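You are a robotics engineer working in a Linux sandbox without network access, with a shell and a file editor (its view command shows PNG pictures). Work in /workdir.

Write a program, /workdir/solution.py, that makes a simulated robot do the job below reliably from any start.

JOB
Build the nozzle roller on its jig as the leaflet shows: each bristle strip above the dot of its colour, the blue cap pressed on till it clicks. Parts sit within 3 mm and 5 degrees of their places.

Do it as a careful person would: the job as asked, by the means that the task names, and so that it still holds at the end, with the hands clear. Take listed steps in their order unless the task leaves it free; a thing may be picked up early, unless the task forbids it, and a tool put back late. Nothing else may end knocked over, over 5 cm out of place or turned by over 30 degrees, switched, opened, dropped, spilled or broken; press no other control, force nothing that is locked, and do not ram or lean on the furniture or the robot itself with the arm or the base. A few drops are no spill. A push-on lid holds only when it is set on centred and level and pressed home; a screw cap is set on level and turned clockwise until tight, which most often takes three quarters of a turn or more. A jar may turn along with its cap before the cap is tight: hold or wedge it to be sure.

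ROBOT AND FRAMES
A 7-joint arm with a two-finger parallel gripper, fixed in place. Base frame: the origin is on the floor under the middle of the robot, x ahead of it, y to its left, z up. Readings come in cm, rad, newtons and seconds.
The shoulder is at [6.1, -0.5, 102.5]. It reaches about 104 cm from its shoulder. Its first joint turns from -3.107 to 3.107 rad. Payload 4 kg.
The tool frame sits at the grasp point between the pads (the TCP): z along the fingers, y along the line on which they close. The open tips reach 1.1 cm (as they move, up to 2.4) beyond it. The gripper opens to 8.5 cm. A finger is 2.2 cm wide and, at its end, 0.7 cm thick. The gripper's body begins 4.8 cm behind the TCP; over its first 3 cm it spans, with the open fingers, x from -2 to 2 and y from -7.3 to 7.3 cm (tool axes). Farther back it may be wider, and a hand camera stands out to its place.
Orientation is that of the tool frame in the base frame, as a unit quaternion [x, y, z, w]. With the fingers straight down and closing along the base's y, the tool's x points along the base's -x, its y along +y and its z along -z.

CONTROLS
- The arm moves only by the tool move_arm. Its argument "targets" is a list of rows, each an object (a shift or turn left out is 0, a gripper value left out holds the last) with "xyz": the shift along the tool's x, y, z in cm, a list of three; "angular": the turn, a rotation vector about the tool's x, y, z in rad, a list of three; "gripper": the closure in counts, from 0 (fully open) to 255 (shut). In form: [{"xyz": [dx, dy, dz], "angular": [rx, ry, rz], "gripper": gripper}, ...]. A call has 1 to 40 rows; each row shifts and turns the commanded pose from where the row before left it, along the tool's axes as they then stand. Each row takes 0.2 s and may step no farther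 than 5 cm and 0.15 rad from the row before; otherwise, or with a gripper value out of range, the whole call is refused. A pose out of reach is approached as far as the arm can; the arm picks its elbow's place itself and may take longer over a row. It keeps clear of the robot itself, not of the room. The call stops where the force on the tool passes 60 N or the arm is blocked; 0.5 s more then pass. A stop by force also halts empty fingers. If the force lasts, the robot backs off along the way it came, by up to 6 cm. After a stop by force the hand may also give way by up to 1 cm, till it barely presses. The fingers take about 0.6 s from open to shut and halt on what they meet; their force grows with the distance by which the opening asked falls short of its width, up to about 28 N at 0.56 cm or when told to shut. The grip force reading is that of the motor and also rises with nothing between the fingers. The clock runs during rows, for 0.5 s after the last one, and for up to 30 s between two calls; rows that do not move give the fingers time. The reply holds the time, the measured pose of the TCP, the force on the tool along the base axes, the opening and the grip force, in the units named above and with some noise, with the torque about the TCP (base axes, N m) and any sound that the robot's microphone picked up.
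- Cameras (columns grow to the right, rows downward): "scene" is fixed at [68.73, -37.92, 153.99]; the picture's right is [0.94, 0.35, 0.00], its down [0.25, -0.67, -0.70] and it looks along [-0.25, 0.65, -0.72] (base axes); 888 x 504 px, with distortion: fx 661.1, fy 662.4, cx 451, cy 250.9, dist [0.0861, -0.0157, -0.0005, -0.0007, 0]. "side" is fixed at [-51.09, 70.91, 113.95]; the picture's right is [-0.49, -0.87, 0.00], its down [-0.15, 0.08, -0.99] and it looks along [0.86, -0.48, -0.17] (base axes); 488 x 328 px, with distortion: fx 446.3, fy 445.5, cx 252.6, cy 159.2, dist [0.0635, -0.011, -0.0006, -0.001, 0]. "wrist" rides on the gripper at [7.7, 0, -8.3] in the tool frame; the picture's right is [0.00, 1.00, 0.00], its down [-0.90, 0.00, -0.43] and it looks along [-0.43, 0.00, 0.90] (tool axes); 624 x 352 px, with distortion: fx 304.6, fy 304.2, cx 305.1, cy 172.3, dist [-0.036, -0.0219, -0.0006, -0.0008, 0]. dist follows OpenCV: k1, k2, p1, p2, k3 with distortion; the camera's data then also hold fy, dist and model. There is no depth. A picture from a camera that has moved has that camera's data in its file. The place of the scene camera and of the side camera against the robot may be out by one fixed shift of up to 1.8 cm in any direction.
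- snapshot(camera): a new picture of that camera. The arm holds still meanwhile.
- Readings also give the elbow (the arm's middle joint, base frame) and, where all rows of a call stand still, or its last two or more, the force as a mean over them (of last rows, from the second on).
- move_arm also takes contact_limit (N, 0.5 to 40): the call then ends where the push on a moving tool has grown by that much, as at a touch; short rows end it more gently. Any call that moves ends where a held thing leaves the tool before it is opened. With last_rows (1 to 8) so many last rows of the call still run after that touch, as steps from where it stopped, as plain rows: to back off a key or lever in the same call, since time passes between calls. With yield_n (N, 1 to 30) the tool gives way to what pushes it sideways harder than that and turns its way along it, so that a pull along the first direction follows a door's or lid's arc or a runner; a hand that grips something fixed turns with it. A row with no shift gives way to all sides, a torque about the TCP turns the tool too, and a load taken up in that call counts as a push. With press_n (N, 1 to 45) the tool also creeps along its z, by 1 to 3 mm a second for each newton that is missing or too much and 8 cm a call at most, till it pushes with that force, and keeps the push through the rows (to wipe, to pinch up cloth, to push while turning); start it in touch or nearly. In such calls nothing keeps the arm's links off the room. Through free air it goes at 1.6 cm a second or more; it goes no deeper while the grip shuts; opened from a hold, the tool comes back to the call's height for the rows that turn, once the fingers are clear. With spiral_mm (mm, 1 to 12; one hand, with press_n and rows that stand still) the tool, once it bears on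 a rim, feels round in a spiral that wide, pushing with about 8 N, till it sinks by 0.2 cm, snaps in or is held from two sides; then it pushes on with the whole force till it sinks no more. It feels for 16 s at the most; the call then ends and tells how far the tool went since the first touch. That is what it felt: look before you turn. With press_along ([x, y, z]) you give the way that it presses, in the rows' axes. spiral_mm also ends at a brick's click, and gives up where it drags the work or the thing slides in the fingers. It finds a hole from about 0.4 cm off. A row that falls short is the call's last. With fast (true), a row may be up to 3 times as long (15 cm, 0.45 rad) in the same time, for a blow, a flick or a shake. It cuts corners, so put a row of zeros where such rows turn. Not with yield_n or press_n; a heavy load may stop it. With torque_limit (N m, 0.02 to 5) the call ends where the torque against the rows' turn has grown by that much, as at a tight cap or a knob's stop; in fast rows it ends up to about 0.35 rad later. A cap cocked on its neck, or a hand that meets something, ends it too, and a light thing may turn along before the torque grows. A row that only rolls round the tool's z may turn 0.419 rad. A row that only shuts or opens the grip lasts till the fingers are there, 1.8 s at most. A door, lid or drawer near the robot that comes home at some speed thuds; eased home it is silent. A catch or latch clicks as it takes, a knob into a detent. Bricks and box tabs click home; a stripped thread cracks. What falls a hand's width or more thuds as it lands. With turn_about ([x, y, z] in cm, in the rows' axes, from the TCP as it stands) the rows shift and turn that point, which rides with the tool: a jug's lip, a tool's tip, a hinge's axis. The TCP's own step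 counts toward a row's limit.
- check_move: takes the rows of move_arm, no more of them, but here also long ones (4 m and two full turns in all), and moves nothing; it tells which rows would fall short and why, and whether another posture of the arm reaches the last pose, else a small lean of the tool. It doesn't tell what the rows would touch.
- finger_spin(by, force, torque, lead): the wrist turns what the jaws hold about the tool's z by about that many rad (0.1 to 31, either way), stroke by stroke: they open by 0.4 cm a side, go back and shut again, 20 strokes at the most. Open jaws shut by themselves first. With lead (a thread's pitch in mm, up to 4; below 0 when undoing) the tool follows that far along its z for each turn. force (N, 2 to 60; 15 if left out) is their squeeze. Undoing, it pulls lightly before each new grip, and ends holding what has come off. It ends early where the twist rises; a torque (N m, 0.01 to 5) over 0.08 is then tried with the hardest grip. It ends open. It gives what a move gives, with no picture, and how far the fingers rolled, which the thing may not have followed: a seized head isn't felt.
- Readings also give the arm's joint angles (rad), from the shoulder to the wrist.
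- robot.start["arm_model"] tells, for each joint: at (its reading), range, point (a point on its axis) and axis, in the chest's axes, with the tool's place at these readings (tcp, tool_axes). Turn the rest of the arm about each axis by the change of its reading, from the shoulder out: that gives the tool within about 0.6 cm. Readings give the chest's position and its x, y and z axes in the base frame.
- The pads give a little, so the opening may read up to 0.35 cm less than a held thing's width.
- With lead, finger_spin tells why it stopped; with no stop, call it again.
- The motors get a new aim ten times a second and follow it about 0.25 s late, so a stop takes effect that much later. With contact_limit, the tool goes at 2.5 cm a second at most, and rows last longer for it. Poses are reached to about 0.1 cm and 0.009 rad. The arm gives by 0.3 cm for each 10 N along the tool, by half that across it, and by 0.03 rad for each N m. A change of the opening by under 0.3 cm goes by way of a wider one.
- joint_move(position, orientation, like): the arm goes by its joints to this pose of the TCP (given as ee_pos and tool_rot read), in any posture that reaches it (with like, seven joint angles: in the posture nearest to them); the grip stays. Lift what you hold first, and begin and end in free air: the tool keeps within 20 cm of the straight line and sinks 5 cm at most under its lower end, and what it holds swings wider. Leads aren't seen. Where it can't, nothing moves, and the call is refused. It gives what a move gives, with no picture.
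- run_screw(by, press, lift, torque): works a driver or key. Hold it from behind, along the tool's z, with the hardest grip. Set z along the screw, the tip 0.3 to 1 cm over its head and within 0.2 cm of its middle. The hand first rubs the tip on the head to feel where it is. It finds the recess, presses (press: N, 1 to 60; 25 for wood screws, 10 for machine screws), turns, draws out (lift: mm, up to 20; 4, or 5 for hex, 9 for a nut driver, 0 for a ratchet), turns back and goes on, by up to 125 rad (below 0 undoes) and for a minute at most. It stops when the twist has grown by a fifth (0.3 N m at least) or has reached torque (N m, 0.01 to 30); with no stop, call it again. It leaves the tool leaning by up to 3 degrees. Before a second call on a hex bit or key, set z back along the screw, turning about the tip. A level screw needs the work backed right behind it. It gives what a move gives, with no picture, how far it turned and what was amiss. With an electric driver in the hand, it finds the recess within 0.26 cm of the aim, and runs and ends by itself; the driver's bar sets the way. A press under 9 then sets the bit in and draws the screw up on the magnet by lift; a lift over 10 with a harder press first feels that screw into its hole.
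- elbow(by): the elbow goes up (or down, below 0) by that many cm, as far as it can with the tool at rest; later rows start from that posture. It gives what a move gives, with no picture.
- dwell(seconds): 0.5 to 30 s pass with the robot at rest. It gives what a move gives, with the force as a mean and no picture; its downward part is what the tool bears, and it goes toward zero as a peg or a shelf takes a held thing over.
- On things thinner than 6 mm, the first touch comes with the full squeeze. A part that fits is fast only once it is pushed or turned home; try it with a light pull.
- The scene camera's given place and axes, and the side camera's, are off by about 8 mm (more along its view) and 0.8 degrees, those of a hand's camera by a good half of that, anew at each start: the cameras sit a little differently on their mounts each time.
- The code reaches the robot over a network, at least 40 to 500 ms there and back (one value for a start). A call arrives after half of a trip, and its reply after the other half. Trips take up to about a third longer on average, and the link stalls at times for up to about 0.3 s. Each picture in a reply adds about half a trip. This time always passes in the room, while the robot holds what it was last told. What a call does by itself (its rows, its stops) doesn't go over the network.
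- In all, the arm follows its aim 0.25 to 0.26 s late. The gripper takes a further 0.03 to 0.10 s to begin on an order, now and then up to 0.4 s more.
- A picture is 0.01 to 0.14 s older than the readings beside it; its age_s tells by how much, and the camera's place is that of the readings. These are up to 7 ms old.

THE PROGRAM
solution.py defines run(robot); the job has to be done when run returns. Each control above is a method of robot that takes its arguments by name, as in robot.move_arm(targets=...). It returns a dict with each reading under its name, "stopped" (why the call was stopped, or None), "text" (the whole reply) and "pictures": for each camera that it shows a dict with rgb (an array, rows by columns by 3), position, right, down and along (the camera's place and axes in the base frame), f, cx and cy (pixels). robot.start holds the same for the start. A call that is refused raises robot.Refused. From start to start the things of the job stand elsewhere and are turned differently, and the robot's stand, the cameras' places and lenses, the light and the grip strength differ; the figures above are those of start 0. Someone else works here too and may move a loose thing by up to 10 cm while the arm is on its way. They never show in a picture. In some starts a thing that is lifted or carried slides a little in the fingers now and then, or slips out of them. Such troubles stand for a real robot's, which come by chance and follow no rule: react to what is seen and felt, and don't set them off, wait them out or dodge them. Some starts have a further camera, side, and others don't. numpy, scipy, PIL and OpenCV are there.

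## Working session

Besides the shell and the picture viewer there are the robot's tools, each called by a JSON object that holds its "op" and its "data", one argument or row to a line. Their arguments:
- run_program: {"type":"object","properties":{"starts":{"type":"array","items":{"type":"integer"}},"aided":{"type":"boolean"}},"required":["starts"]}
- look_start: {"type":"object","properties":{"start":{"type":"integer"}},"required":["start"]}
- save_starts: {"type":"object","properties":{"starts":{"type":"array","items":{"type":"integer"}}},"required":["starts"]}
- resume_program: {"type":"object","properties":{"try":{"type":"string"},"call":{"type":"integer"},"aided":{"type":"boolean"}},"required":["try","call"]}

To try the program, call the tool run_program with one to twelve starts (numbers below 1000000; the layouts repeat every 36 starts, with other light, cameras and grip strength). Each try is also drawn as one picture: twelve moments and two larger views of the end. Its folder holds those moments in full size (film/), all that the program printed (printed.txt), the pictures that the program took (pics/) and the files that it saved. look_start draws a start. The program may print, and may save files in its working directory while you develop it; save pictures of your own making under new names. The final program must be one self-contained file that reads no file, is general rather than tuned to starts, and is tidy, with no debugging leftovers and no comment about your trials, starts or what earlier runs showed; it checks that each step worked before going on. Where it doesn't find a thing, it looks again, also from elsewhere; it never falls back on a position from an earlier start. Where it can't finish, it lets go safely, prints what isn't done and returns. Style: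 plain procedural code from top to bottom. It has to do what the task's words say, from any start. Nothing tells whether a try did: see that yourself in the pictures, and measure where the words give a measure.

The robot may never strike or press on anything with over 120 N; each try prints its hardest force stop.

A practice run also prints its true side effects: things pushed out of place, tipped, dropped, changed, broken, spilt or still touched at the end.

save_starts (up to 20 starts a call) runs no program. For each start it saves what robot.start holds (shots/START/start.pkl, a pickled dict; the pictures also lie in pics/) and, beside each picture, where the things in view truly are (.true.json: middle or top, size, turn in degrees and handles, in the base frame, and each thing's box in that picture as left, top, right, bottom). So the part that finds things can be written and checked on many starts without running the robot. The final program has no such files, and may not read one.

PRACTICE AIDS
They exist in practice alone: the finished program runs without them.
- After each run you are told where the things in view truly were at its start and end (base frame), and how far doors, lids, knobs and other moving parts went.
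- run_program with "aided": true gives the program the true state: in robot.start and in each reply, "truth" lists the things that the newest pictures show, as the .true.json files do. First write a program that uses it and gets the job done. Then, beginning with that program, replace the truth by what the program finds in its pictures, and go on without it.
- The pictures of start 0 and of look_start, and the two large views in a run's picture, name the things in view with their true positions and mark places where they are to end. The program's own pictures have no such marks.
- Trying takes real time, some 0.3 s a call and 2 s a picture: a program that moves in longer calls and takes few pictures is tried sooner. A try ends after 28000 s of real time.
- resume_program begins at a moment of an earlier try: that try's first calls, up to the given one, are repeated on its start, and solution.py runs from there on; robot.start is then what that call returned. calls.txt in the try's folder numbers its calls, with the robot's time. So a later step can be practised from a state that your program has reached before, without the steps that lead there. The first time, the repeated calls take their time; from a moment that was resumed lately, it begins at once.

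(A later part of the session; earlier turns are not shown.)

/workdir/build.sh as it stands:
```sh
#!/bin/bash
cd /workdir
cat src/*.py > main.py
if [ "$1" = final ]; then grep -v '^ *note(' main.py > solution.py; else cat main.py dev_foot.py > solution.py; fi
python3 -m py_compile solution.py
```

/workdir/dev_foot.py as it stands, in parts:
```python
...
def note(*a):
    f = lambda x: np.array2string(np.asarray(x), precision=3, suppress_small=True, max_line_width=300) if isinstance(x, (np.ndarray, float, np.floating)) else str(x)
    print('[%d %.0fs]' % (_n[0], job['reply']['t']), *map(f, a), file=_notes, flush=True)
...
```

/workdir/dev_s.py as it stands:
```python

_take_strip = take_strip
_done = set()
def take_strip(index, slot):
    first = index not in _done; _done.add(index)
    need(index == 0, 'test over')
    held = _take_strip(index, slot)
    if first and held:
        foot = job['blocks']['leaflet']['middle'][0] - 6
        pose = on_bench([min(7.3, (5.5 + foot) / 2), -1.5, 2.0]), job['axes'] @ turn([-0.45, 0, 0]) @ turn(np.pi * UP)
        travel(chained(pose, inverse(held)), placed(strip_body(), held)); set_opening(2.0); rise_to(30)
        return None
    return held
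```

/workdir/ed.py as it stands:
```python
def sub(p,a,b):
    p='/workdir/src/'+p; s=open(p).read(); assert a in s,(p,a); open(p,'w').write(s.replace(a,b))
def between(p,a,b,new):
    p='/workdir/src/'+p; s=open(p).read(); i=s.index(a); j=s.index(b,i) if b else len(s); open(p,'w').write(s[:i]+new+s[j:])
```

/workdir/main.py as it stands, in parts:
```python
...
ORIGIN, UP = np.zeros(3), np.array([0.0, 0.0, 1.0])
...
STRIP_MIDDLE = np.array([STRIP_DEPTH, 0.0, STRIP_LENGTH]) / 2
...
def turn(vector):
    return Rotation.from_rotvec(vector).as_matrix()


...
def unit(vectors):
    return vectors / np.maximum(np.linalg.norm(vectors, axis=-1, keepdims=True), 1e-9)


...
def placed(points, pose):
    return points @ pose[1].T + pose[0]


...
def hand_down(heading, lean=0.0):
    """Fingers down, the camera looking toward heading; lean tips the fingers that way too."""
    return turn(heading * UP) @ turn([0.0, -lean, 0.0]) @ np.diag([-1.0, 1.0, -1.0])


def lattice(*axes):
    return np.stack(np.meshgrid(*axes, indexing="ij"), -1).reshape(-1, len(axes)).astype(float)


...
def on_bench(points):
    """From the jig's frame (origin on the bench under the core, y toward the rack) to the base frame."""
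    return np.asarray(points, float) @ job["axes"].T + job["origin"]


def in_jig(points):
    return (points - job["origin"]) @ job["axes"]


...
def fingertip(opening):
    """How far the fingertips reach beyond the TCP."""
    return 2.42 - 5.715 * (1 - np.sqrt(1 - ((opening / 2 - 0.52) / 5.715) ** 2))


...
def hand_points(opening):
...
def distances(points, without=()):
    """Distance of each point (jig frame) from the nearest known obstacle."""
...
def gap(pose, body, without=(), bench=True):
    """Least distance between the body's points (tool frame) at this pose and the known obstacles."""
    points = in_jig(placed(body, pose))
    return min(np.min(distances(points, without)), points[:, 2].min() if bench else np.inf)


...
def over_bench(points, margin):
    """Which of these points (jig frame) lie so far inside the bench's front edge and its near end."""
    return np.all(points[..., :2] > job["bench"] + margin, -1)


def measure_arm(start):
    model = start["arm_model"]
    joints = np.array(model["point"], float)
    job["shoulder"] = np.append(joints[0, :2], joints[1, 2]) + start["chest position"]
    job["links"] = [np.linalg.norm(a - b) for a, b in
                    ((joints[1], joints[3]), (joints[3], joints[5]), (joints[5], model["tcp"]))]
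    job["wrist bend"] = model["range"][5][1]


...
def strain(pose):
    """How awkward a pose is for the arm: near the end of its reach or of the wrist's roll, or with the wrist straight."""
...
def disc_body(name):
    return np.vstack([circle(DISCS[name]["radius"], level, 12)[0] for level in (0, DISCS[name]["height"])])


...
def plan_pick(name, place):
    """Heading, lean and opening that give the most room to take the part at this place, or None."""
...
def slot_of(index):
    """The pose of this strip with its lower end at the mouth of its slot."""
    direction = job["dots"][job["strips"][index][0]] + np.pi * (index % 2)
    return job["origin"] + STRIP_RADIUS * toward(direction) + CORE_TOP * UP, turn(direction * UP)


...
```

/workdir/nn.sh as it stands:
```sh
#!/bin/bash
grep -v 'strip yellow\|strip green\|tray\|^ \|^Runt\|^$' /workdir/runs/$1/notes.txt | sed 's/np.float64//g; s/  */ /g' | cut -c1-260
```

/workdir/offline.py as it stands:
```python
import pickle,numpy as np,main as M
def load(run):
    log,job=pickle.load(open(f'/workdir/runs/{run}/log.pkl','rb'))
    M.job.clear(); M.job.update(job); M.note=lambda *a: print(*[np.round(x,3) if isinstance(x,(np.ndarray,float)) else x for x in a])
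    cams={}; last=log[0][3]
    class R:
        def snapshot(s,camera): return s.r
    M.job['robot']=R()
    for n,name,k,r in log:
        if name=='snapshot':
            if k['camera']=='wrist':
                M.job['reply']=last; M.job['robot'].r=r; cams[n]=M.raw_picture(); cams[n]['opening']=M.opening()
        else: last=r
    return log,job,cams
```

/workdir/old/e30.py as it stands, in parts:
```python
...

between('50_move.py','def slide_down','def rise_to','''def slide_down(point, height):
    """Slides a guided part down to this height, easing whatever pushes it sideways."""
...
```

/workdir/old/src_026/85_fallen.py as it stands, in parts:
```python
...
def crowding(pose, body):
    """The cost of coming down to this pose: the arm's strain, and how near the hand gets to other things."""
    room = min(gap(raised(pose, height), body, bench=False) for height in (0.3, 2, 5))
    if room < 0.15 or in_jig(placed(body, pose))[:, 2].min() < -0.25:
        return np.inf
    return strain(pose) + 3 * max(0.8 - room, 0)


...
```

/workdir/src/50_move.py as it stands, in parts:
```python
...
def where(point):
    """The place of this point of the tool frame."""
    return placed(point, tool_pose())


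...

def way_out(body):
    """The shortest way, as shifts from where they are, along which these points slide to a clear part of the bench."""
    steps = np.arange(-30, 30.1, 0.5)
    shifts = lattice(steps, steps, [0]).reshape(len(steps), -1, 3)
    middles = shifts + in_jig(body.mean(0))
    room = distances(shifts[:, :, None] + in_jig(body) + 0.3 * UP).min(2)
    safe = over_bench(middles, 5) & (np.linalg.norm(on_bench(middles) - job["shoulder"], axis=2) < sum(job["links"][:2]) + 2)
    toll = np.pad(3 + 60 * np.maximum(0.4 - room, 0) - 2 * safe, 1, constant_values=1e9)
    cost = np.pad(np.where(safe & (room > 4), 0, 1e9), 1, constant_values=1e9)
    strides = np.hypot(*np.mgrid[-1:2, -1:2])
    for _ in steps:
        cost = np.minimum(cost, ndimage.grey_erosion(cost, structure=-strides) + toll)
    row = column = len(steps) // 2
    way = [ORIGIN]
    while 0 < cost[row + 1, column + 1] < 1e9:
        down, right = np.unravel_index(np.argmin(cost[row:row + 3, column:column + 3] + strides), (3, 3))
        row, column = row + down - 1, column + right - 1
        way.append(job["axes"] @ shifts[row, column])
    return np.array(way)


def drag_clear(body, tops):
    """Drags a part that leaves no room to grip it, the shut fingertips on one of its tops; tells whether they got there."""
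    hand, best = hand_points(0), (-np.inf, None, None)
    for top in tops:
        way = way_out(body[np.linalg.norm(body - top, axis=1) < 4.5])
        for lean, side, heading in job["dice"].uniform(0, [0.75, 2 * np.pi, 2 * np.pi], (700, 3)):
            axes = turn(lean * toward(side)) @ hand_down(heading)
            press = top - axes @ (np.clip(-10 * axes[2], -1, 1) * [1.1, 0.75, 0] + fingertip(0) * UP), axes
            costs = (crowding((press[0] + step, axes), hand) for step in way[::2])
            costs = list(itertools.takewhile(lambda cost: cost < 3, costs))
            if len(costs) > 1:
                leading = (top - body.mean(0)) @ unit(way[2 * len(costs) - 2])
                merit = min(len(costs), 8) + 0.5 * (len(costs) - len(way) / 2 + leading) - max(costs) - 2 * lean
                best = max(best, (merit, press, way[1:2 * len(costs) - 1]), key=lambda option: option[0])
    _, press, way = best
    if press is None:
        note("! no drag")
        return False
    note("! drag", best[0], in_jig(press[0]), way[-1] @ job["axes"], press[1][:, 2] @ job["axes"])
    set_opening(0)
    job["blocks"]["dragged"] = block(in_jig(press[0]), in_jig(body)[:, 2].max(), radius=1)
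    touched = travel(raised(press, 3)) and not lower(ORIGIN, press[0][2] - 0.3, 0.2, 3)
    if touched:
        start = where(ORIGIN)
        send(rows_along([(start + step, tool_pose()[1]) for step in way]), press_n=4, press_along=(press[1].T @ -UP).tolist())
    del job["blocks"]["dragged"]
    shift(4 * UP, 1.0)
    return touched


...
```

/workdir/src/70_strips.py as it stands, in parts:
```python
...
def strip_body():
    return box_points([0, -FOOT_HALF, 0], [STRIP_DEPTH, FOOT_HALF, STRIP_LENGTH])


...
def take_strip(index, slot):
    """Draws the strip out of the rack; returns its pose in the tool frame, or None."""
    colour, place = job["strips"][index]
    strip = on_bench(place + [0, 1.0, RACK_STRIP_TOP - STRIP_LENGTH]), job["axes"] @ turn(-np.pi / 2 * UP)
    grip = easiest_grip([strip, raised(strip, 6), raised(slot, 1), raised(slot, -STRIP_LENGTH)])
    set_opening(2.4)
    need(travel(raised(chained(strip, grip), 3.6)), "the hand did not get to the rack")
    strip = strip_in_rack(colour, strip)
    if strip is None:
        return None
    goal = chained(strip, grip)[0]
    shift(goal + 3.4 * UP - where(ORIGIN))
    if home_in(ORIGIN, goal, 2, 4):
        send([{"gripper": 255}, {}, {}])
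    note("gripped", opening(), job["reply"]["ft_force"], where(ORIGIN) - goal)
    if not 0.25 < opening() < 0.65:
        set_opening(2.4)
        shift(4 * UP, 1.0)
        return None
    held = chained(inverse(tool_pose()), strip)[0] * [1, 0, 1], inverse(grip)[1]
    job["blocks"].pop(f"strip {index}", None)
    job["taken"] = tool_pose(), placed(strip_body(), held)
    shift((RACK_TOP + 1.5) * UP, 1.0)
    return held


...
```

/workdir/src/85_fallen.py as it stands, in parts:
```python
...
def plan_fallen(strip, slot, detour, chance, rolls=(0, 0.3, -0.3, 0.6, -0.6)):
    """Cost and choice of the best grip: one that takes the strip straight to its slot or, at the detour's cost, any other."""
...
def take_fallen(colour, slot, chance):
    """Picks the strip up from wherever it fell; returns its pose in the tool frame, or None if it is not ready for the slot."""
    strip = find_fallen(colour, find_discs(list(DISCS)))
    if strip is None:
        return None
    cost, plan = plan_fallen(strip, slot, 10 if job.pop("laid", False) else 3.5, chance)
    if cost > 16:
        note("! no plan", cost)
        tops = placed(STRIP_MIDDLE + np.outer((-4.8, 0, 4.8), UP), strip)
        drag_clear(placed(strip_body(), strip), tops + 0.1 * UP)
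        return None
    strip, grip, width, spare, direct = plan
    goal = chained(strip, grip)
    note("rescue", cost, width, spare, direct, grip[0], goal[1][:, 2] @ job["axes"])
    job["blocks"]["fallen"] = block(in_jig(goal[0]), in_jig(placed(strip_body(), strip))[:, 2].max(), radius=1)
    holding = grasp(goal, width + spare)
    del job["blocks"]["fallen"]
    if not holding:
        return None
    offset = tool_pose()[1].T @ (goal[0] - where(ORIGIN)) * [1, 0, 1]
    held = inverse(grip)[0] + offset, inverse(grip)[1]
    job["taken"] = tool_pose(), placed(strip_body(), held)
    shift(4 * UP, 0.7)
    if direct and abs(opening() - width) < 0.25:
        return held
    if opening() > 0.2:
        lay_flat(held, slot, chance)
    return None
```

```bash
cd /workdir && cp -r src old/src_030 && cat > p.py <<'EOF'
from ed import *
between('50_move.py','def drag_clear','    _, press, way = best','''def drag_clear(body, tops):
    """Drags a part that leaves no room to grip it, the shut fingertips on one of its tops; tells whether they got there."""
    hand, way, best = hand_points(0), way_out(body), (-np.inf, None, None)
    tilts = job["dice"].uniform(-1, 1, (5000, 3)) * [0.85, 0.85, np.pi]
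    turns = turn(tilts * [1, 1, 0]) @ turn(tilts * UP) @ hand_down(0.0)
    corners = np.einsum("nij,nj->ni", turns, np.clip(-10 * turns[:, 2], -1, 1) * [1.1, 0.75, 0] + fingertip(0) * UP)
    sketches = hand[::17] @ turns.swapaxes(1, 2) - corners[:, None]
    for top in tops:
        rooms = [np.minimum(distances(points), points[..., 2]).min(1) for points in in_jig(top + way[:13:6, None, None] + sketches)]
        for index in np.argsort(np.linalg.norm(tilts[:, :2], axis=1) - np.minimum(rooms, 0.7).sum(0))[:200]:
            press = top - corners[index], turns[index]
            costs = (crowding((press[0] + step, press[1]), hand) for step in way[::2])
            costs = list(itertools.takewhile(lambda cost: cost < 3, costs))
            if len(costs) > 2:
                leading = (top - body.mean(0)) @ unit(way[2 * len(costs) - 2])
                merit = min(len(costs), 8) + 0.5 * (len(costs) + leading) - max(costs) - 2 * np.linalg.norm(tilts[index, :2])
                best = max(best, (merit, press, way[1:2 * len(costs) - 1]), key=lambda option: option[0])
''')
sub('85_fallen.py','''        tops = placed(STRIP_MIDDLE + np.outer((-4.8, 0, 4.8), UP), strip)
''','''        tops = placed(STRIP_MIDDLE + lattice((-0.6, 0.4), [0], (-5.2, 0, 5.2)), strip)
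''')
EOF
python3 p.py; ./build.sh; cat > u50.py <<'EOF'
from offline import *
import time,sys
M.set_opening=lambda w:None; M.travel=lambda *a:False; M.shift=lambda *a,**k:None
def go(run,cases):
    log,job=pickle.load(open(f'/workdir/runs/{run}/log.pkl','rb'))
    M.job.clear(); M.job.update(job); M.job['bench']=np.array([-24.,-22]); M.note=lambda *a: print('  ',*[np.round(x,2) if isinstance(x,(np.ndarray,float)) else x for x in a])
    for p,d in cases:
        a=M.turn(np.arctan2(d[1],d[0])*M.UP); a=M.job['axes']@np.column_stack([a[:,1],a[:,2],a[:,0]])
        strip=(M.on_bench(p)-a@M.STRIP_MIDDLE,a)
        t=time.time(); c=M.plan_fallen(strip,M.slot_of(0),3.5,0)[0]; print(run,p,d,round(c,1),round(time.time()-t,1)); t=time.time()
        if c<16: continue
        tops=M.placed(M.STRIP_MIDDLE+M.lattice((-0.6,0.4),[0],(-5.2,0,5.2)),strip)
        M.drag_clear(M.placed(M.strip_body(),strip),tops+0.1*M.UP); print('   t',round(time.time()-t,1))
go('030_start31',[((7.9,5.17,0.3),(-0.02,1)),((7.4,2,0.3),(-0.04,1)),((7.4,-2,0.3),(-0.04,1)),((7.4,10,0.3),(-0.04,1))])
go('030_start19',[((10.43,5.77,0.33),(0.046,1)),((10.2,2.77,0.33),(0.046,1))])
go('030_start3',[((9.41,6.12,0.31),(-0.096,1))])
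go('026_start10',[((0.9,4.97,1.6),(0.65,-0.75)),((7.56,5.3,0.4),(0.1,1)),((-1,8.3,0.4),(1,0.02)),((3.5,0,1.6),(0,1)),((2,4,1.6),(1,-.2))])
log,job=pickle.load(open('/workdir/runs/026_start18/log.pkl','rb'))
M.job.clear(); M.job.update(job); M.job['bench']=np.array([-24.,-22]); M.job['blocks'].pop('pulley',None)
for p in [(7.0,2.1,0),(3.6,3.0,1.2),(0,8,0)]:
    body=M.placed(M.disc_body('pulley'),(M.on_bench(p),np.eye(3))); M.plan_pick('pulley',M.on_bench(p))
    M.drag_clear(body,[np.append(body.mean(0)[:2], body[:, 2].max())])
EOF
python3 u50.py
```

```text
030_start31 (7.9, 5.17, 0.3) (-0.02, 1) inf 2.7
   ! no drag
   t 5.4
030_start31 (7.4, 2, 0.3) (-0.04, 1) inf 2.6
   ! no drag
   t 5.1
030_start31 (7.4, -2, 0.3) (-0.04, 1) inf 2.7
   ! no drag
   t 5.0
030_start31 (7.4, 10, 0.3) (-0.04, 1) inf 2.5
   ! no drag
   t 4.9
030_start19 (10.43, 5.77, 0.33) (0.046, 1) inf 2.6
   ! drag 2.38 [9.53 5.16 3.05] [-1. -1.  0.] [ 0.34 -0.25 -0.91]
   t 7.8
030_start19 (10.2, 2.77, 0.33) (0.046, 1) inf 2.7
   ! drag 13.95 [ 8.65 -2.54  3.01] [ -3. -13.   0.] [ 0.43  0.5  -0.75]
   t 7.7
030_start3 (9.41, 6.12, 0.31) (-0.096, 1) inf 2.6
   ! no drag
   t 4.9
026_start10 (0.9, 4.97, 1.6) (0.65, -0.75) inf 2.7
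   ! drag -1.85 [-3.06  9.31  4.32] [ 2. -2.  0.] [ 0.4   0.06 -0.92]
   t 8.4
026_start10 (7.56, 5.3, 0.4) (0.1, 1) inf 2.7
   ! no drag
   t 5.1
026_start10 (-1, 8.3, 0.4) (1, 0.02) inf 2.6
   ! drag 32.06 [-6.65  7.95  2.99] [-17.5 -23.5   0. ] [-0.13  0.03 -0.99]
   t 16.7
026_start10 (3.5, 0, 1.6) (0, 1) 15.2 2.0
026_start10 (2, 4, 1.6) (1, -0.2) 8.0 2.0
   plan pulley [7.  2.1 0. ] (inf, None)
   ! drag 18.72 [6.99 1.85 3.83] [-17.5   3.    0. ] [-0.12 -0.32 -0.94]
   plan pulley [3.6 3.  1.2] (np.float64(2.595189948911223), (np.float64(-1.5707963267948966), np.float64(0.4363323129985824), 4.22))
   ! drag 13.14 [4.27 3.52 4.96] [-14.   2.   0.] [-0.25 -0.61 -0.75]
   plan pulley [0. 8. 0.] (np.float64(3.902164470115329), (np.float64(-0.8726646259971648), np.float64(0.17453292519943295), 4.22))
   ! drag 13.3 [-0.08  7.57  3.91] [-11.  -3.   0.] [-0.04 -0.34 -0.94]
```

```bash
cd /workdir && cat > u51.py <<'EOF'
from offline import *
from main import *
import time,sys
def go(run,p,d):
    log,jb=pickle.load(open(f'/workdir/runs/{run}/log.pkl','rb'))
    job.clear(); job.update(jb); job['bench']=np.array([-24.,-22])
    print({k:(v['middle'][:2].round(1).tolist(),v['half'].round(1).tolist(),v['top']) for k,v in job['blocks'].items()}); print(in_jig(job['shoulder']))
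    a=turn(np.arctan2(d[1],d[0])*UP); a=job['axes']@np.column_stack([a[:,1],a[:,2],a[:,0]])
    strip=(on_bench(p)-a@STRIP_MIDDLE,a)
    tops=placed(STRIP_MIDDLE+lattice((-0.6,0.4),[0],(-5.2,0,5.2)),strip)+0.1*UP
    body=placed(strip_body(),strip)
    way=way_out(body); print((way@job['axes'])[::3,:2].tolist())
    hand=hand_points(0)
    tilts = job["dice"].uniform(-1, 1, (15000, 3)) * [1.0, 1.0, np.pi]
    turns = turn(tilts * [1, 1, 0]) @ turn(tilts * UP) @ hand_down(0.0)
    corners = np.einsum("nij,nj->ni", turns, np.clip(-10 * turns[:, 2], -1, 1) * [1.1, 0.75, 0] + fingertip(0) * UP)
    sk = hand[::9] @ turns.swapaxes(1, 2) - corners[:, None]
    for top in tops:
        pts=in_jig(top+sk); room=np.minimum(distances(pts+0.3*UP),pts[...,2]+0.5).min(1)
        ok=np.nonzero(room>0.15)[0]
        full=[i for i in ok if gap((top-corners[i]+0.3*UP,turns[i]),hand)>0.15]
        st=np.array([strain((top-corners[i],turns[i])) for i in full])
        print(in_jig(top).round(1),len(ok),len(full),np.sort(st)[:5].round(1), [(turns[full[i]][:,2]@job['axes']).round(2) for i in np.argsort(st)[:2]])
go('030_start31',(7.9,5.17,0.3),(-0.02,1))
go('030_start3',(9.41,6.12,0.31),(-0.096,1))
EOF
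python3 u51.py
```

```text
{'core': ([0.0, 0.0], [0.0, 0.0], 14.2), 'plate': ([0.0, 0.0], [5.5, 5.5], 1.2), 'shaft': ([0.0, 0.0], [0.0, 0.0], 18.0), 'leaflet': ([15.6, 7.5], [6.0, 21.2], 29.7), 'wall': ([52.6, 7.5], [30.0, 100.0], 150), 'rack': ([-4.5, 13.7], [10.1, 2.8], 3.6), 'strip 1': ([3.0, 13.6], [0.4, 1.0], 12.5), 'strip 2': ([-7.0, 13.8], [0.4, 1.0], 12.5), 'strip 3': ([-2.0, 13.8], [0.4, 1.0], 12.5), 'beyond': ([0.0, 66.0], [60.0, 30.0], 9), 'tools': ([34.0, 66.0], [30.0, 30.0], 29.7), 'tray wall 0': ([5.0, 28.5], [0.0, 5.5], 2.4), 'tray wall 1': ([-7.2, 34.0], [12.2, 0.0], 2.4), 'tray wall 2': ([-19.5, 28.5], [0.0, 5.5], 2.4), 'tray wall 3': ([-7.2, 23.0], [12.2, 0.0], 2.4), 'guard': ([-14.0, -8.8], [0.0, 0.0], np.float64(0.9)), 'pulley': ([-3.1, -9.6], [0.0, 0.0], np.float64(1.2)), 'bearing': ([16.4, -19.1], [0.0, 0.0], np.float64(0.8)), 'cap': ([-19.3, -15.2], [0.0, 0.0], np.float64(1.8))}
[ -8.73031902 -49.74282246  30.48237223]
[[0.0, 0.0]]
[ 8.6 -0.   0.4] 30 1 [3.7] [array([ 0.29,  0.69, -0.66])]
[8.5 5.2 0.4] 128 0 [] []
[ 8.4 10.4  0.4] 264 1 [4.8] [array([ 0.16,  0.5 , -0.85])]
[ 7.6 -0.   0.4] 232 7 [0.  3.7 3.7 3.7 3.9] [array([ 0.15, -0.57, -0.81]), array([ 0.36,  0.65, -0.67])]
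[7.5 5.2 0.4] 425 20 [0. 0. 0. 0. 0.] [array([ 0.62, -0.09, -0.78]), array([ 0.21, -0.25, -0.95])]
[ 7.4 10.4  0.4] 309 22 [0. 0. 0. 0. 0.] [array([-0.02,  0.18, -0.98]), array([ 0.04,  0.02, -1.  ])]
{'core': ([0.0, 0.0], [0.0, 0.0], 14.2), 'plate': ([0.0, 0.0], [5.5, 5.5], 1.2), 'shaft': ([0.0, 0.0], [0.0, 0.0], 18.0), 'leaflet': ([16.7, 0.9], [6.0, 21.2], 29.7), 'wall': ([53.7, 0.9], [30.0, 100.0], 150), 'rack': ([-4.5, 13.7], [10.2, 2.8], 3.6), 'strip 1': ([2.9, 13.7], [0.4, 1.0], 12.5), 'strip 2': ([-7.0, 13.6], [0.4, 1.0], 12.5), 'strip 3': ([-2.0, 13.7], [0.4, 1.0], 12.5), 'beyond': ([0.0, 66.0], [60.0, 30.0], 9), 'tools': ([34.0, 66.0], [30.0, 30.0], 29.7), 'tray wall 0': ([5.0, 28.5], [0.0, 5.5], 2.4), 'tray wall 1': ([-7.2, 34.0], [12.2, 0.0], 2.4), 'tray wall 2': ([-19.5, 28.5], [0.0, 5.5], 2.4), 'tray wall 3': ([-7.2, 23.0], [12.2, 0.0], 2.4), 'guard': ([-6.4, -9.6], [0.0, 0.0], np.float64(0.9)), 'pulley': ([-15.2, -13.6], [0.0, 0.0], np.float64(1.2)), 'bearing': ([-13.1, 2.8], [0.0, 0.0], np.float64(0.8)), 'cap': ([-7.6, 6.4], [0.0, 0.0], np.float64(1.8))}
[-63.73376082  21.69710569  30.49508078]
[[0.0, 0.0]]
[10.5  1.   0.4] 70 2 [13.7 13.7] [array([ 0.2 ,  0.79, -0.58]), array([ 0.16,  0.76, -0.64])]
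[10.   6.2  0.4] 12 0 [] []
[ 9.5 11.4  0.4] 20 0 [] []
[9.5 0.9 0.4] 498 14 [2.3 2.7 3.  3.4 5.5] [array([ 0.14, -0.62, -0.78]), array([ 0.36,  0.63, -0.69])]
[9.  6.1 0.4] 370 2 [0.  0.1] [array([ 0.36, -0.28, -0.89]), array([ 0.4 , -0.18, -0.9 ])]
[ 8.5 11.3  0.4] 229 2 [3.5 3.9] [array([ 0.08,  0.48, -0.87]), array([ 0.06,  0.47, -0.88])]
```

```bash
cd /workdir && cat > p.py <<'EOF'
from ed import *
between('50_move.py','def way_out','    _, press, way = best','''def way_out(body):
    """The shortest way, as shifts from where they are, along which these points slide to a clear part of the bench."""
    steps = np.arange(-30, 30.1, 0.5)
    shifts = lattice(steps, steps, [0]).reshape(len(steps), -1, 3)
    middles = shifts + in_jig(body.mean(0))
    room = distances(shifts[:, :, None] + in_jig(body) + 0.3 * UP).min(2)
    reach = np.linalg.norm(on_bench(middles) - job["shoulder"], axis=2)
    safe = over_bench(middles, 5) & (reach < sum(job["links"][:2]) + 2)
    toll = np.pad(3 + 60 * np.maximum(0.4 - room, 0) - 2 * safe, 1, constant_values=1e9)
    cost = staying = np.pad(np.where(safe, 30 * np.maximum(4 - room, 0) ** 2, 1e9), 1, constant_values=1e9)
    strides = np.hypot(*np.mgrid[-1:2, -1:2])
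    for _ in steps:
        cost = np.minimum(cost, ndimage.grey_erosion(cost, structure=-strides) + toll)
    row = column = len(steps) // 2
    way = [ORIGIN]
    while cost[row + 1, column + 1] < staying[row + 1, column + 1]:
        down, right = np.unravel_index(np.argmin(cost[row:row + 3, column:column + 3] + strides), (3, 3))
        row, column = row + down - 1, column + right - 1
        way.append(job["axes"] @ shifts[row, column])
    return np.array(way)


def pressing_poses(top, way):
    """Poses with the shut fingertips on this top that leave the hand much room along the start of the way."""
    tilts = job["dice"].uniform(-1, 1, (4000, 3)) * [0.85, 0.85, np.pi]
    for stride, scatter in ((14, 0.1), (5, 0.05), (2, 0.0)):
        turns = turn(tilts * [1, 1, 0]) @ turn(tilts * UP) @ hand_down(0.0)
        lowest = np.clip(-10 * turns[:, 2], -1, 1) * [1.1, 0.75, 0] + fingertip(0) * UP
        poses = [(top - axes @ corner, axes) for axes, corner in zip(turns, lowest)]
        points = in_jig(np.array([placed(hand_points(0)[::stride], pose) for pose in poses]) + way[:13:6, None, None])
        rooms = np.minimum(distances(points), points[..., 2] + 0.3).min(2)
        costs = np.hypot(*tilts.T[:2]) + [strain(pose) / 2 for pose in poses] - 3 * np.minimum(rooms, 0.5).T @ 0.4 ** np.arange(len(rooms))
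        best = np.argsort(costs)[:150]
        tilts = np.repeat(tilts[best], 5, 0) + job["dice"].normal(0, scatter, (750, 3))
    return [poses[index] for index in best]


def drag_clear(body, tops):
    """Drags a part that leaves no room to grip it, the shut fingertips on one of its tops; tells whether they got there."""
    hand, way, best = hand_points(0), way_out(body), (-np.inf, None, None)
    for top in tops:
        for press in pressing_poses(top, way):
            costs = (crowding((press[0] + step, press[1]), hand) for step in way[::2])
            costs = list(itertools.takewhile(lambda cost: cost < 3.5, costs))
            if len(costs) > 2:
                leading = (top - body.mean(0)) @ unit(way[2 * len(costs) - 2])
                merit = min(len(costs), 8) + 0.5 * (len(costs) + leading) - max(costs) - 4 * press[1][2, 2]
                best = max(best, (merit, press, way[1:2 * len(costs) - 1]), key=lambda option: option[0])
''')
sub('50_move.py','''    tilts = job["dice"].uniform(-1, 1, (4000, 3)) * [0.85, 0.85, np.pi]
''','''    hand, tilts = hand_points(0), job["dice"].uniform(-1, 1, (4000, 3)) * [0.85, 0.85, np.pi]
''')
sub('50_move.py','placed(hand_points(0)[::stride], pose)','placed(hand[::stride], pose)')
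EOF
python3 p.py; ./build.sh; python3 u50.py
```

```text
030_start31 (7.9, 5.17, 0.3) (-0.02, 1) inf 2.7
   ! drag 9.18 [ 8.1  10.69  3.03] [-0.5  2.   0. ] [ 0.11  0.22 -0.97]
   t 20.3
030_start31 (7.4, 2, 0.3) (-0.04, 1) inf 2.7
   ! no drag
   t 10.6
030_start31 (7.4, -2, 0.3) (-0.04, 1) inf 2.6
   ! no drag
   t 10.5
030_start31 (7.4, 10, 0.3) (-0.04, 1) inf 2.6
   ! drag 15.11 [ 7.82 15.23  2.8 ] [-0.  6.  0.] [ 0.  0. -1.]
   t 22.8
030_start19 (10.43, 5.77, 0.33) (0.046, 1) inf 3.0
   ! drag 9.08 [9.93 5.67 2.94] [-1.  4.  0.] [ 0.08 -0.26 -0.96]
   t 20.8
030_start19 (10.2, 2.77, 0.33) (0.046, 1) inf 2.7
   ! drag 23.16 [ 9.07 -2.53  3.12] [ -9. -18.   0.] [ 0.44  0.43 -0.79]
   t 23.5
030_start3 (9.41, 6.12, 0.31) (-0.096, 1) inf 2.8
   ! no drag
   t 22.1
026_start10 (0.9, 4.97, 1.6) (0.65, -0.75) inf 2.8
   ! no drag
   t 12.7
026_start10 (7.56, 5.3, 0.4) (0.1, 1) inf 2.8
   ! drag 15.13 [ 7.52 -1.3   2.87] [  0. -10.   0.] [ 0.46  0.63 -0.62]
   t 24.6
026_start10 (-1, 8.3, 0.4) (1, 0.02) inf 2.8
   ! drag 21.61 [-6.46  7.69  2.91] [-13.  -1.   0.] [-0.03  0.02 -1.  ]
   t 31.4
026_start10 (3.5, 0, 1.6) (0, 1) 15.2 2.8
026_start10 (2, 4, 1.6) (1, -0.2) 8.0 2.0
   plan pulley [7.  2.1 0. ] (inf, None)
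   ! drag 14.09 [7.1  1.97 3.94] [2.5 6.  0. ] [ 0.02 -0.44 -0.9 ]
   plan pulley [3.6 3.  1.2] (np.float64(2.595189948911223), (np.float64(-1.5707963267948966), np.float64(0.4363323129985824), 4.22))
   ! drag 12.72 [3.97 3.65 5.04] [6. 5. 0.] [ 0.06 -0.65 -0.76]
   plan pulley [0. 8. 0.] (np.float64(3.902164470115329), (np.float64(-0.8726646259971648), np.float64(0.17453292519943295), 4.22))
   ! drag 17.82 [-0.2   7.55  3.83] [-11.   -2.5   0. ] [-0.   -0.28 -0.96]
```

```bash
cd /workdir && cat > p.py <<'EOF'
from ed import *
sub('50_move.py','30 * np.maximum(4 - room, 0) ** 2','200 * np.maximum(4 - room, 0)')
sub('50_move.py','''    for top in tops:
        for press in pressing''','''    note("way", way[[len(way) // 4, len(way) // 2, -1]] @ job["axes"][:, :2])
    for top in tops:
        for press in pressing''')
EOF
python3 p.py; ./build.sh; sed -i 's/np.round(x,2) if/np.round(x,2).tolist() if/' u50.py; python3 u50.py
```

```text
030_start31 (7.9, 5.17, 0.3) (-0.02, 1) inf 2.8
   way [[-0.5, 3.0], [-0.5, 6.0], [-0.0, 12.0]]
   ! drag 9.18 [8.1, 10.69, 3.03] [-0.5, 2.0, 0.0] [0.11, 0.22, -0.97]
   t 25.4
030_start31 (7.4, 2, 0.3) (-0.04, 1) inf 3.2
   way [[0.0, 0.0], [-0.5, -0.0], [-0.5, -0.0]]
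   ! no drag
   t 12.6
030_start31 (7.4, -2, 0.3) (-0.04, 1) inf 3.0
   way [[0.0, 0.0], [-0.5, -0.0], [-0.5, -0.0]]
   ! no drag
   t 11.0
030_start31 (7.4, 10, 0.3) (-0.04, 1) inf 2.9
   way [[-0.0, 1.5], [0.0, 3.5], [0.5, 7.0]]
   ! drag 15.11 [7.82, 15.23, 2.8] [-0.0, 6.0, 0.0] [0.0, 0.0, -1.0]
   t 30.5
030_start19 (10.43, 5.77, 0.33) (0.046, 1) inf 3.6
   way [[-3.0, -5.5], [-3.0, -12.0], [-10.0, -21.5]]
   ! drag 9.8 [10.37, 10.71, 2.92] [-2.5, -5.0, 0.0] [0.07, -0.17, -0.98]
   t 28.2
030_start19 (10.2, 2.77, 0.33) (0.046, 1) inf 3.9
   way [[-2.5, -4.5], [-3.0, -10.5], [-9.5, -18.5]]
   ! drag 23.14 [9.07, -2.53, 3.12] [-9.5, -18.0, 0.0] [0.44, 0.43, -0.79]
   t 32.9
030_start3 (9.41, 6.12, 0.31) (-0.096, 1) inf 4.0
   way [[-1.5, -12.5], [-9.5, -24.5], [-28.0, -9.0]]
   ! no drag
   t 31.9
026_start10 (0.9, 4.97, 1.6) (0.65, -0.75) inf 5.0
   way [[6.0, -8.5], [-0.5, -16.5], [-17.5, -21.5]]
   ! drag 7.72 [4.6, 2.16, 4.31] [2.0, -2.0, 0.0] [-0.03, -0.73, -0.68]
   t 29.7
026_start10 (7.56, 5.3, 0.4) (0.1, 1) inf 3.7
   way [[-0.0, -7.0], [-0.5, -14.0], [-10.0, -20.5]]
   ! drag 15.13 [7.52, -1.3, 2.87] [0.0, -10.0, 0.0] [0.46, 0.63, -0.62]
   t 35.3
026_start10 (-1, 8.3, 0.4) (1, 0.02) inf 5.0
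   way [[-11.0, -1.5], [-22.5, -3.5], [-17.5, -24.0]]
   ! drag 36.19 [-6.55, 8.2, 2.97] [-17.5, -23.5, 0.0] [-0.07, 0.07, -1.0]
   t 72.1
026_start10 (3.5, 0, 1.6) (0, 1) 15.2 2.8
026_start10 (2, 4, 1.6) (1, -0.2) 8.0 3.0
   plan pulley [7.0, 2.1, 0.0] (inf, None)
   way [[-1.0, 5.5], [-7.0, 5.5], [-18.0, 3.0]]
   ! drag 23.22 [7.1, 1.83, 3.84] [-17.5, 3.0, 0.0] [-0.14, -0.33, -0.94]
   plan pulley [3.6, 3.0, 1.2] (np.float64(2.595189948911223), (np.float64(-1.5707963267948966), np.float64(0.4363323129985824), 4.22))
   way [[-3.5, 3.5], [-7.5, 4.5], [-14.5, 2.0]]
   ! drag 17.55 [3.99, 3.59, 4.99] [-14.0, 2.0, 0.0] [-0.02, -0.62, -0.78]
   plan pulley [0.0, 8.0, 0.0] (np.float64(3.902164470115329), (np.float64(-0.8726646259971648), np.float64(0.17453292519943295), 4.22))
   way [[-2.5, -0.5], [-5.5, -0.5], [-11.0, -3.0]]
   ! drag 17.82 [-0.2, 7.55, 3.83] [-11.0, -3.0, 0.0] [-0.0, -0.28, -0.96]
```

```bash
cd /workdir && cat > p.py <<'EOF'
from ed import *
sub('50_move.py','200 * np.maximum(4 - room, 0)','1000 * np.maximum(4 - room, 0)')
sub('50_move.py','for index in best]','for index in best[::2]]')
sub('50_move.py','for step in way[::2])','for step in way[:36:2])')
sub('50_move.py','if len(costs) > 2:','if len(costs) > 1:')
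EOF
python3 p.py; ./build.sh; python3 u50.py 2>&1 | grep -v '^   t' | head -24; cat dev_s.py >> solution.py
```

```text
030_start31 (7.9, 5.17, 0.3) (-0.02, 1) inf 4.6
   way [[-1.0, -13.0], [-11.0, -23.0], [-26.5, -3.0]]
   ! drag 11.1 [8.05, 5.57, 2.93] [-1.0, -5.0, 0.0] [0.09, -0.43, -0.9]
030_start31 (7.4, 2, 0.3) (-0.04, 1) inf 3.7
   way [[-0.5, -12.0], [-12.0, -20.0], [-26.0, 0.5]]
   ! drag 8.75 [7.57, 7.13, 2.99] [-0.5, -5.0, 0.0] [0.09, -0.27, -0.96]
030_start31 (7.4, -2, 0.3) (-0.04, 1) inf 4.3
   way [[-2.5, -11.0], [-14.0, -14.0], [-26.0, 4.5]]
   ! drag 18.88 [6.13, -7.46, 2.91] [-8.5, -16.0, 0.0] [0.78, 0.14, -0.6]
030_start31 (7.4, 10, 0.3) (-0.04, 1) inf 3.4
   way [[-0.5, -14.0], [-8.0, -27.5], [-26.0, -7.5]]
   ! drag 10.52 [7.61, 4.58, 3.1] [0.0, -3.0, 0.0] [0.22, -0.26, -0.94]
030_start19 (10.43, 5.77, 0.33) (0.046, 1) inf 4.2
   way [[-3.0, -5.5], [-3.0, -12.0], [-10.0, -21.5]]
   ! drag 9.8 [10.37, 10.71, 2.92] [-2.5, -5.0, 0.0] [0.07, -0.17, -0.98]
030_start19 (10.2, 2.77, 0.33) (0.046, 1) inf 3.6
   way [[-2.5, -4.5], [-3.0, -10.5], [-9.5, -18.5]]
   ! drag 20.16 [8.91, -2.65, 3.08] [-5.0, -15.0, 0.0] [0.47, 0.47, -0.74]
030_start3 (9.41, 6.12, 0.31) (-0.096, 1) inf 3.6
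   way [[-1.5, -12.5], [-9.5, -24.5], [-28.0, -9.0]]
   ! drag 5.07 [8.54, 5.75, 2.93] [-1.0, -1.0, 0.0] [0.36, -0.21, -0.91]
026_start10 (0.9, 4.97, 1.6) (0.65, -0.75) inf 4.7
   way [[6.0, -8.5], [-0.5, -16.5], [-17.5, -21.5]]
   ! drag 6.2 [3.94, 1.74, 4.21] [1.0, -1.0, 0.0] [-0.09, -0.79, -0.61]
```

{"op": "run_program", "data": {
  "starts": [19,10]
}}

```text
start 19: the program ran to its end; ended at 1534 s after 443 calls; force stops 0; side effects: none; picture: runs/031_start19/film.png
truly, at the start (base frame, cm): yellow bristle strip middle [44.9, 20.2, 78.5], turned -45.0 degrees; green bristle strip middle [52.0, 27.2, 78.5], turned -45.0 degrees; yellow bristle strip middle [55.5, 30.8, 78.5], turned -45.0 degrees; green bristle strip middle [48.4, 23.7, 78.5], turned -45.0 degrees; red thread guard middle [66.6, -0.6, 72.4], turned 63.0 degrees; white toothed pulley middle [50.0, 6.5, 72.6], turned 146.0 degrees; sealed bearing middle [39.7, 16.2, 72.4], turned -32.0 degrees; blue bearing cap middle [51.6, 17.5, 72.9], turned -85.0 degrees
truly, at the end (base frame, cm): yellow bristle strip middle [69.9, 23.9, 72.3], turned 25.0 degrees; green bristle strip middle [52.0, 27.2, 78.5], turned -45.0 degrees; yellow bristle strip middle [55.5, 30.8, 78.5], turned -45.0 degrees; green bristle strip middle [48.4, 23.7, 78.5], turned -45.0 degrees; red thread guard middle [66.6, -0.6, 72.4], turned 63.0 degrees; white toothed pulley middle [50.0, 6.5, 72.6], turned 146.0 degrees; sealed bearing middle [39.7, 16.2, 72.4], turned -32.0 degrees; blue bearing cap middle [51.6, 17.5, 72.9], turned -85.0 degrees; leaflet middle [74.4, 32.0, 86.8], turned -50.0 degrees
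truly, parts that move: way bar (green end pushed in: it drives in; red: o slides from -5 (shut) to 5 (open) mm: -5 at the start, -5 to -5 on the way, -5 at the end; electric cross screwdriver shaft turns from 0 (shut) to 360 (open) degrees: 0 at the start, 0 to 0 on the way, 0 at the end
Stopped: a yellow strip could not be fitted.
Not done: yellow strip, yellow strip, green strip, green strip, guard, pulley, bearing, cap, last check of the strips

start 10: the program ran to its end; ended at 1591 s after 439 calls; force stops 0; side effects: none; picture: runs/031_start10/film.png
truly, at the start (base frame, cm): yellow bristle strip middle [44.9, 34.3, 78.5], turned -45.0 degrees; green bristle strip middle [52.0, 41.4, 78.5], turned -45.0 degrees; yellow bristle strip middle [55.5, 44.9, 78.5], turned -45.0 degrees; green bristle strip middle [48.4, 37.8, 78.5], turned -45.0 degrees; red thread guard middle [49.4, 21.5, 72.4], turned 138.0 degrees; white toothed pulley middle [36.4, 33.2, 72.6], turned 141.0 degrees; sealed bearing middle [63.6, 22.7, 72.4], turned 84.0 degrees; blue bearing cap middle [59.2, 17.0, 72.9], turned -80.0 degrees
truly, at the end (base frame, cm): yellow bristle strip middle [70.3, 36.4, 72.3], turned 42.0 degrees; green bristle strip middle [52.0, 41.4, 78.5], turned -45.0 degrees; yellow bristle strip middle [55.5, 44.9, 78.5], turned -45.0 degrees; green bristle strip middle [48.4, 37.8, 78.5], turned -45.0 degrees; red thread guard middle [49.4, 21.5, 72.4], turned 138.0 degrees; white toothed pulley middle [36.4, 33.2, 72.6], turned 141.0 degrees; sealed bearing middle [63.6, 22.7, 72.4], turned 84.0 degrees; blue bearing cap middle [59.2, 17.0, 72.9], turned -80.0 degrees; leaflet middle [68.8, 50.6, 86.8], turned -42.0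 degrees
truly, parts that move: way bar (green end pushed in: it drives in; red: o slides from -5 (shut) to 5 (open) mm: -5 at the start, -5 to -5 on the way, -5 at the end; electric cross screwdriver shaft turns from 0 (shut) to 360 (open) degrees: 0 at the start, 0 to 0 on the way, 0 at the end
Stopped: a yellow strip could not be fitted.
Not done: yellow strip, yellow strip, green strip, green strip, guard, pulley, bearing, cap, last check of the strips
```

```bash
cd /workdir; for s in 19 10; do grep -h 'fallen\|drag\|STOP' runs/031_start$s/notes.txt | sed 's/  */ /g' | cut -c1-130 | head -30; done
```

```text
[66 145s] fallen 0.925 0.039 [10.213 5.045 0.181] [0.211 0.977 0.008] 0.351
[66 145s] ! drag 18.716 [9.051 0.063 2.626] [ -3.5 -13. 0. ] [ 0.169 0.364 -0.916]
[97 253s] fallen 0.94 0.036 [8.898 4.504 0.33 ] [0.254 0.967 0.003] -0.241
[97 253s] ! drag 21.183 [ 8.002 -0.978 2.938] [ -4. -16.5 0. ] [ 0.38 0.392 -0.838]
[128 368s] fallen 0.931 0.039 [8.903 4.091 0.163] [0.26 0.966 0. ] 0.346
[128 368s] ! drag 20.687 [ 7.284 -1.143 2.658] [ -4.5 -16.5 0. ] [ 0.313 0.389 -0.867]
[158 475s] fallen 0.938 0.036 [9.032 3.186 0.351] [-0.324 -0.946 0.007] -0.23
[158 475s] ! drag 21.804 [ 7.624 -2.878 2.838] [ -6. -15.5 0. ] [ 0.497 0.438 -0.749]
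[189 587s] fallen 0.938 0.038 [8.824 2.567 0.413] [ 0.328 0.945 -0.004] -0.24
[189 587s] ! drag 22.544 [ 7.699 -2.493 3.073] [ -6.5 -15.5 0. ] [ 0.33 0.283 -0.901]
[219 695s] fallen 0.935 0.034 [8.865 2.12 0.382] [ 0.337 0.942 -0.004] -0.229
[219 695s] ! drag 22.526 [ 8.034 -2.257 2.862] [ -7. -16. 0.] [ 0.089 0.12 -0.989]
[250 809s] fallen 0.935 0.035 [8.636 1.532 0.376] [-0.333 -0.943 0.01 ] -0.222
[250 809s] ! drag 22.936 [ 7.337 -4.061 3.021] [ -7. -16. 0.] [ 0.445 0.313 -0.839]
[280 919s] fallen 0.936 0.043 [8.573 1.226 0.426] [-0.328 -0.945 0.006] -0.211
[280 919s] ! drag 23.394 [ 7.642 -3.378 3.047] [ -7.5 -15.5 0. ] [ 0.22 0.181 -0.959]
[310 1026s] fallen 0.933 0.037 [8.564 0.447 0.381] [ 0.334 0.942 -0.004] -0.249
[310 1026s] ! drag 23.374 [ 7.591 -4.102 2.971] [ -8. -16. 0.] [ 0.228 0.158 -0.961]
[341 1140s] fallen 0.934 0.034 [8.539 0.008 0.399] [-0.329 -0.944 0.009] -0.27
[341 1140s] ! drag 23.533 [ 8.041 -4.877 2.834] [ -8. -16. 0.] [ 0.102 0.009 -0.995]
[372 1252s] fallen 0.935 0.034 [ 8.537 -0.273 0.427] [ 0.328 0.945 -0.009] -0.272
[372 1252s] ! drag 23.487 [ 7.847 -5.17 2.914] [ -8. -15.5 0. ] [ 0.169 0.036 -0.985]
[403 1363s] fallen 0.936 0.034 [ 8.579 -0.569 0.382] [ 0.337 0.941 -0.004] -0.264
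[403 1363s] ! drag 23.001 [ 7.896 -5.163 2.844] [ -8. -15. 0.] [ 0.122 0.083 -0.989]
[434 1474s] fallen 0.938 0.034 [ 8.553 -1.053 0.375] [ 0.342 0.94 -0.003] -0.265
[434 1474s] ! drag 22.511 [ 7.974 -5.986 2.777] [ -8. -14. 0.] [ 0.099 0.005 -0.995]
[67 160s] fallen 0.94 0.045 [9.613 4.06 0.311] [-0.074 0.997 0.011] -0.203
[67 160s] ! drag 20.31 [ 8.845 -2.217 2.846] [ -3.5 -16. 0. ] [ 0.623 0.463 -0.631]
[98 278s] fallen 0.94 0.044 [8.902 3.555 0.374] [0.066 0.998 0.014] -0.204
[98 278s] ! drag 21.385 [ 8.701 -2.555 2.799] [ -4. -16. 0.] [ 0.531 0.437 -0.726]
[129 395s] fallen 0.942 0.046 [8.411 2.548 0.369] [-0.072 -0.997 0.002] -0.219
[129 395s] ! drag 22.307 [ 7.479 -3.198 3.187] [ -4.5 -15. 0. ] [ 0.446 0.36 -0.82 ]
[158 503s] fallen 0.937 0.049 [8.406 2.553 0.156] [-0.073 -0.997 0.009] 0.343
[158 503s] ! drag 22.238 [ 7.578 -3.031 2.703] [ -4.5 -14.5 0. ] [ 0.412 0.328 -0.85 ]
[189 618s] fallen 0.942 0.05 [8.231 2.044 0.201] [-0.08 -0.997 0.001] 0.3
[189 618s] ! drag 22.864 [ 8.197 -3.216 3.069] [ -5. -14.5 0. ] [ 0.423 0.252 -0.87 ]
[219 734s] fallen 0.941 0.044 [8.28 1.381 0.389] [-0.093 -0.996 -0.007] -0.217
[219 734s] ! drag 23.094 [ 7.36 -3.979 3.21 ] [ -5.5 -14. 0. ] [ 0.406 0.251 -0.879]
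[249 846s] fallen 0.943 0.047 [8.171 1.463 0.369] [-0.094 -0.996 -0.003] -0.201
[249 846s] ! drag 22.5 [ 7.198 -4.186 3.164] [ -5.5 -14.5 0. ] [ 0.431 0.313 -0.846]
[279 961s] fallen 0.938 0.041 [7.888 0.469 0.403] [0.084 0.996 0.002] -0.23
[279 961s] ! drag 23.335 [ 7.222 -4.271 3.219] [ -6. -13. 0.] [ 0.296 0.121 -0.948]
[310 1076s] fallen 0.939 0.04 [ 7.888 -0.35 0.381] [0.08 0.997 0.011] -0.263
[310 1076s] ! drag 23.311 [ 7.285 -5.477 3.09 ] [ -7. -12. 0.] [ 0.278 -0.018 -0.96 ]
[341 1191s] fallen 0.936 0.043 [ 7.866 -0.898 0.381] [0.072 0.997 0.013] -0.26
[341 1191s] ! drag 23.226 [ 7.108 -6.833 3.089] [ -7.5 -11.5 0. ] [ 0.181 -0.146 -0.973]
[371 1301s] fallen 0.938 0.035 [ 7.799 -1.363 0.352] [0.098 0.995 0.005] -0.247
[371 1301s] ! drag 23.216 [ 6.912 -7.146 3.026] [ -8. -11. 0.] [ 0.19 -0.092 -0.977]
[402 1417s] fallen 0.936 0.038 [ 7.79 -1.84 0.371] [0.097 0.995 0.006] -0.253
[402 1417s] ! drag 23.082 [ 7.994 -7.813 2.85 ] [ -8. -12. 0.] [ 0.228 -0.086 -0.97 ]
[433 1536s] fallen 0.936 0.041 [ 7.816 -2.488 0.4 ] [0.101 0.995 0.003] -0.252
[433 1536s] ! drag 22.875 [ 7.701 -7.966 2.796] [ -9. -10. 0.] [ 0.175 -0.153 -0.973]
```

```bash
cd /workdir && cat > u52.py <<'EOF'
from offline import *
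import sys
for run in sys.argv[1:]:
    log,job=pickle.load(open(f'/workdir/runs/{run}/log.pkl','rb'))
    M.job.clear(); M.job.update(job); k=0
    for i,(n,name,kw,r) in enumerate(log):
        if 'press_n' in kw and k<3:
            k+=1
            for n,name,kw,r in log[i-2:i+2]:
                print(n,len(kw['targets']),{a:np.round(b,2).tolist() for a,b in kw.items() if a!='targets'},M.in_jig(np.array(r['ee_pos'])).round(2),(np.array(r['ft_force'])@job['axes']).round(1),round(r['t'],1),(r['stopped'] or '')[:100])
            print(log[i][3]['text'][:500].replace('\n',' | ')) if k==1 else None
EOF
python3 u52.py 031_start10 031_start19
```

```text
70 3 {} [ 8.97 -2.19  5.79] [ 0.3 -0.8  0.1] 202.3 
71 17 {'contact_limit': 3} [ 8.96 -2.24  2.9 ] [ 0.1 -0.2  0.3] 206.7 stopped in row 17: the force on the tool changed by as much as was asked; the commanded pose now lie
72 34 {'press_n': 4, 'press_along': [-0.43, 0.65, 0.63]} [  5.51 -18.34   2.32] [ 1.6 -0.5  3.3] 214.2 
73 4 {} [  5.32 -18.28   6.05] [ 0.6 -0.5 -0.4] 215.7 
t: 214.2 | ee_pos: [79.79, 24.22, 74.3] | tool_rot: [0.882, 0.197, 0.155, -0.4] | ft_force: [1.5, 0.8, 3.3] | moment: [0.08, -0.01, -0.05] | grip_width: 0.01 | grasp_force: 22.1 | joint angles: [-0.079, 1.484, -0.372, 0.548, -0.583, 1.1, 0.766] | elbow: [47.78, -4.01, 106.57] | joints allow a turn about the tool's z of: [3.84, -2.443] | chest position: [-0.02, 0.01, 102.47] | chest axes: [[1.0, 0.0, 0.0001], [0.0, 1.0, 0.0], [-0.0001, 0.0, 1.0]]
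101 1 {} [ 8.52 -2.46  5.77] [-0.8 -0.3  0.3] 319.6 
102 17 {'contact_limit': 3} [ 8.76 -2.49  2.9 ] [-0.4 -0.2  1.2] 323.8 stopped in row 17: the force on the tool changed by as much as was asked; the commanded pose now lie
103 34 {'press_n': 4, 'press_along': [-0.37, 0.58, 0.73]} [  5.03 -18.65   2.4 ] [1.9 0.5 2.9] 331.3 
104 4 {} [  4.99 -18.49   6.13] [-1.1  0.9  0. ] 332.8 
160 38 {} [ 7.5  -3.07  5.69] [-1.   0.6 -0.7] 543.3 
161 17 {'contact_limit': 3} [ 7.66 -3.05  3.14] [-0.1 -0.2  0.8] 547.0 stopped in row 15: the force on the tool changed by as much as was asked; the commanded pose now lie
162 34 {'press_n': 4, 'press_along': [-0.32, 0.42, 0.85]} [  3.36 -17.7    2.57] [2.1 0.2 4.1] 554.5 
163 4 {} [  3.27 -17.74   6.35] [-0.4 -0.6  1. ] 556.0 
68 13 {} [9.14 0.16 5.61] [-0.5 -0.2  0.4] 180.5 
69 17 {'contact_limit': 3} [9.09 0.11 3.18] [ 1.1 -0.2  0.1] 184.2 stopped in row 15: the force on the tool changed by as much as was asked; the commanded pose now lie
70 28 {'press_n': 4, 'press_along': [0.24, -0.32, 0.92]} [  5.57 -11.93   2.73] [ 1.8  0.6 -0.7] 190.8 
71 4 {} [  5.42 -12.24   6.88] [-0.1  0.4 -0.2] 192.7 
t: 190.8 | ee_pos: [75.37, 14.62, 74.7] | tool_rot: [-0.461, 0.864, 0.202, 0.032] | ft_force: [0.8, 1.7, -0.7] | moment: [-0.16, -0.02, 0.03] | grip_width: 0.01 | grasp_force: 24.8 | joint angles: [0.052, 1.536, 0.634, 0.047, -1.028, 1.689, -2.21] | elbow: [47.83, 1.59, 103.31] | out of reach, approached as far as the arm can: row 28 (row 28: joint 4 at its end (1 is at the shoulder); short by 0.4 cm and 0.0 rad) | joints allow a turn about the tool's z of: [0.698, -5.236] | chest position: [-0.02, 0.01, 102.49] | ches
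100 19 {} [ 8.02 -0.97  6.02] [0.1 0.4 0.3] 297.8 
101 17 {'contact_limit': 3} [ 8.13 -0.98  3.08] [ 0.1 -0.1  0.7] 301.7 stopped in row 17: the force on the tool changed by as much as was asked; the commanded pose now lie
102 34 {'press_n': 4, 'press_along': [0.38, -0.4, 0.84]} [  4.2  -17.51   2.6 ] [ 2.5 -0.3  4.4] 309.1 
103 4 {} [  4.09 -17.31   6.34] [0.6 0.4 0.4] 310.4 
130 28 {} [ 7.33 -1.08  5.59] [-0.3  0.6 -0.4] 406.3 
131 17 {'contact_limit': 3} [ 7.3  -1.16  3.18] [0.1 0.8 1. ] 409.9 stopped in row 15: the force on the tool changed by as much as was asked; the commanded pose now lie
132 34 {'press_n': 4, 'press_along': [-0.3, 0.4, 0.87]} [  2.92 -17.47   2.93] [1.4 1.4 0.3] 417.3 
133 4 {} [  2.83 -17.63   7.08] [0.3 0.1 0. ] 418.7 
```

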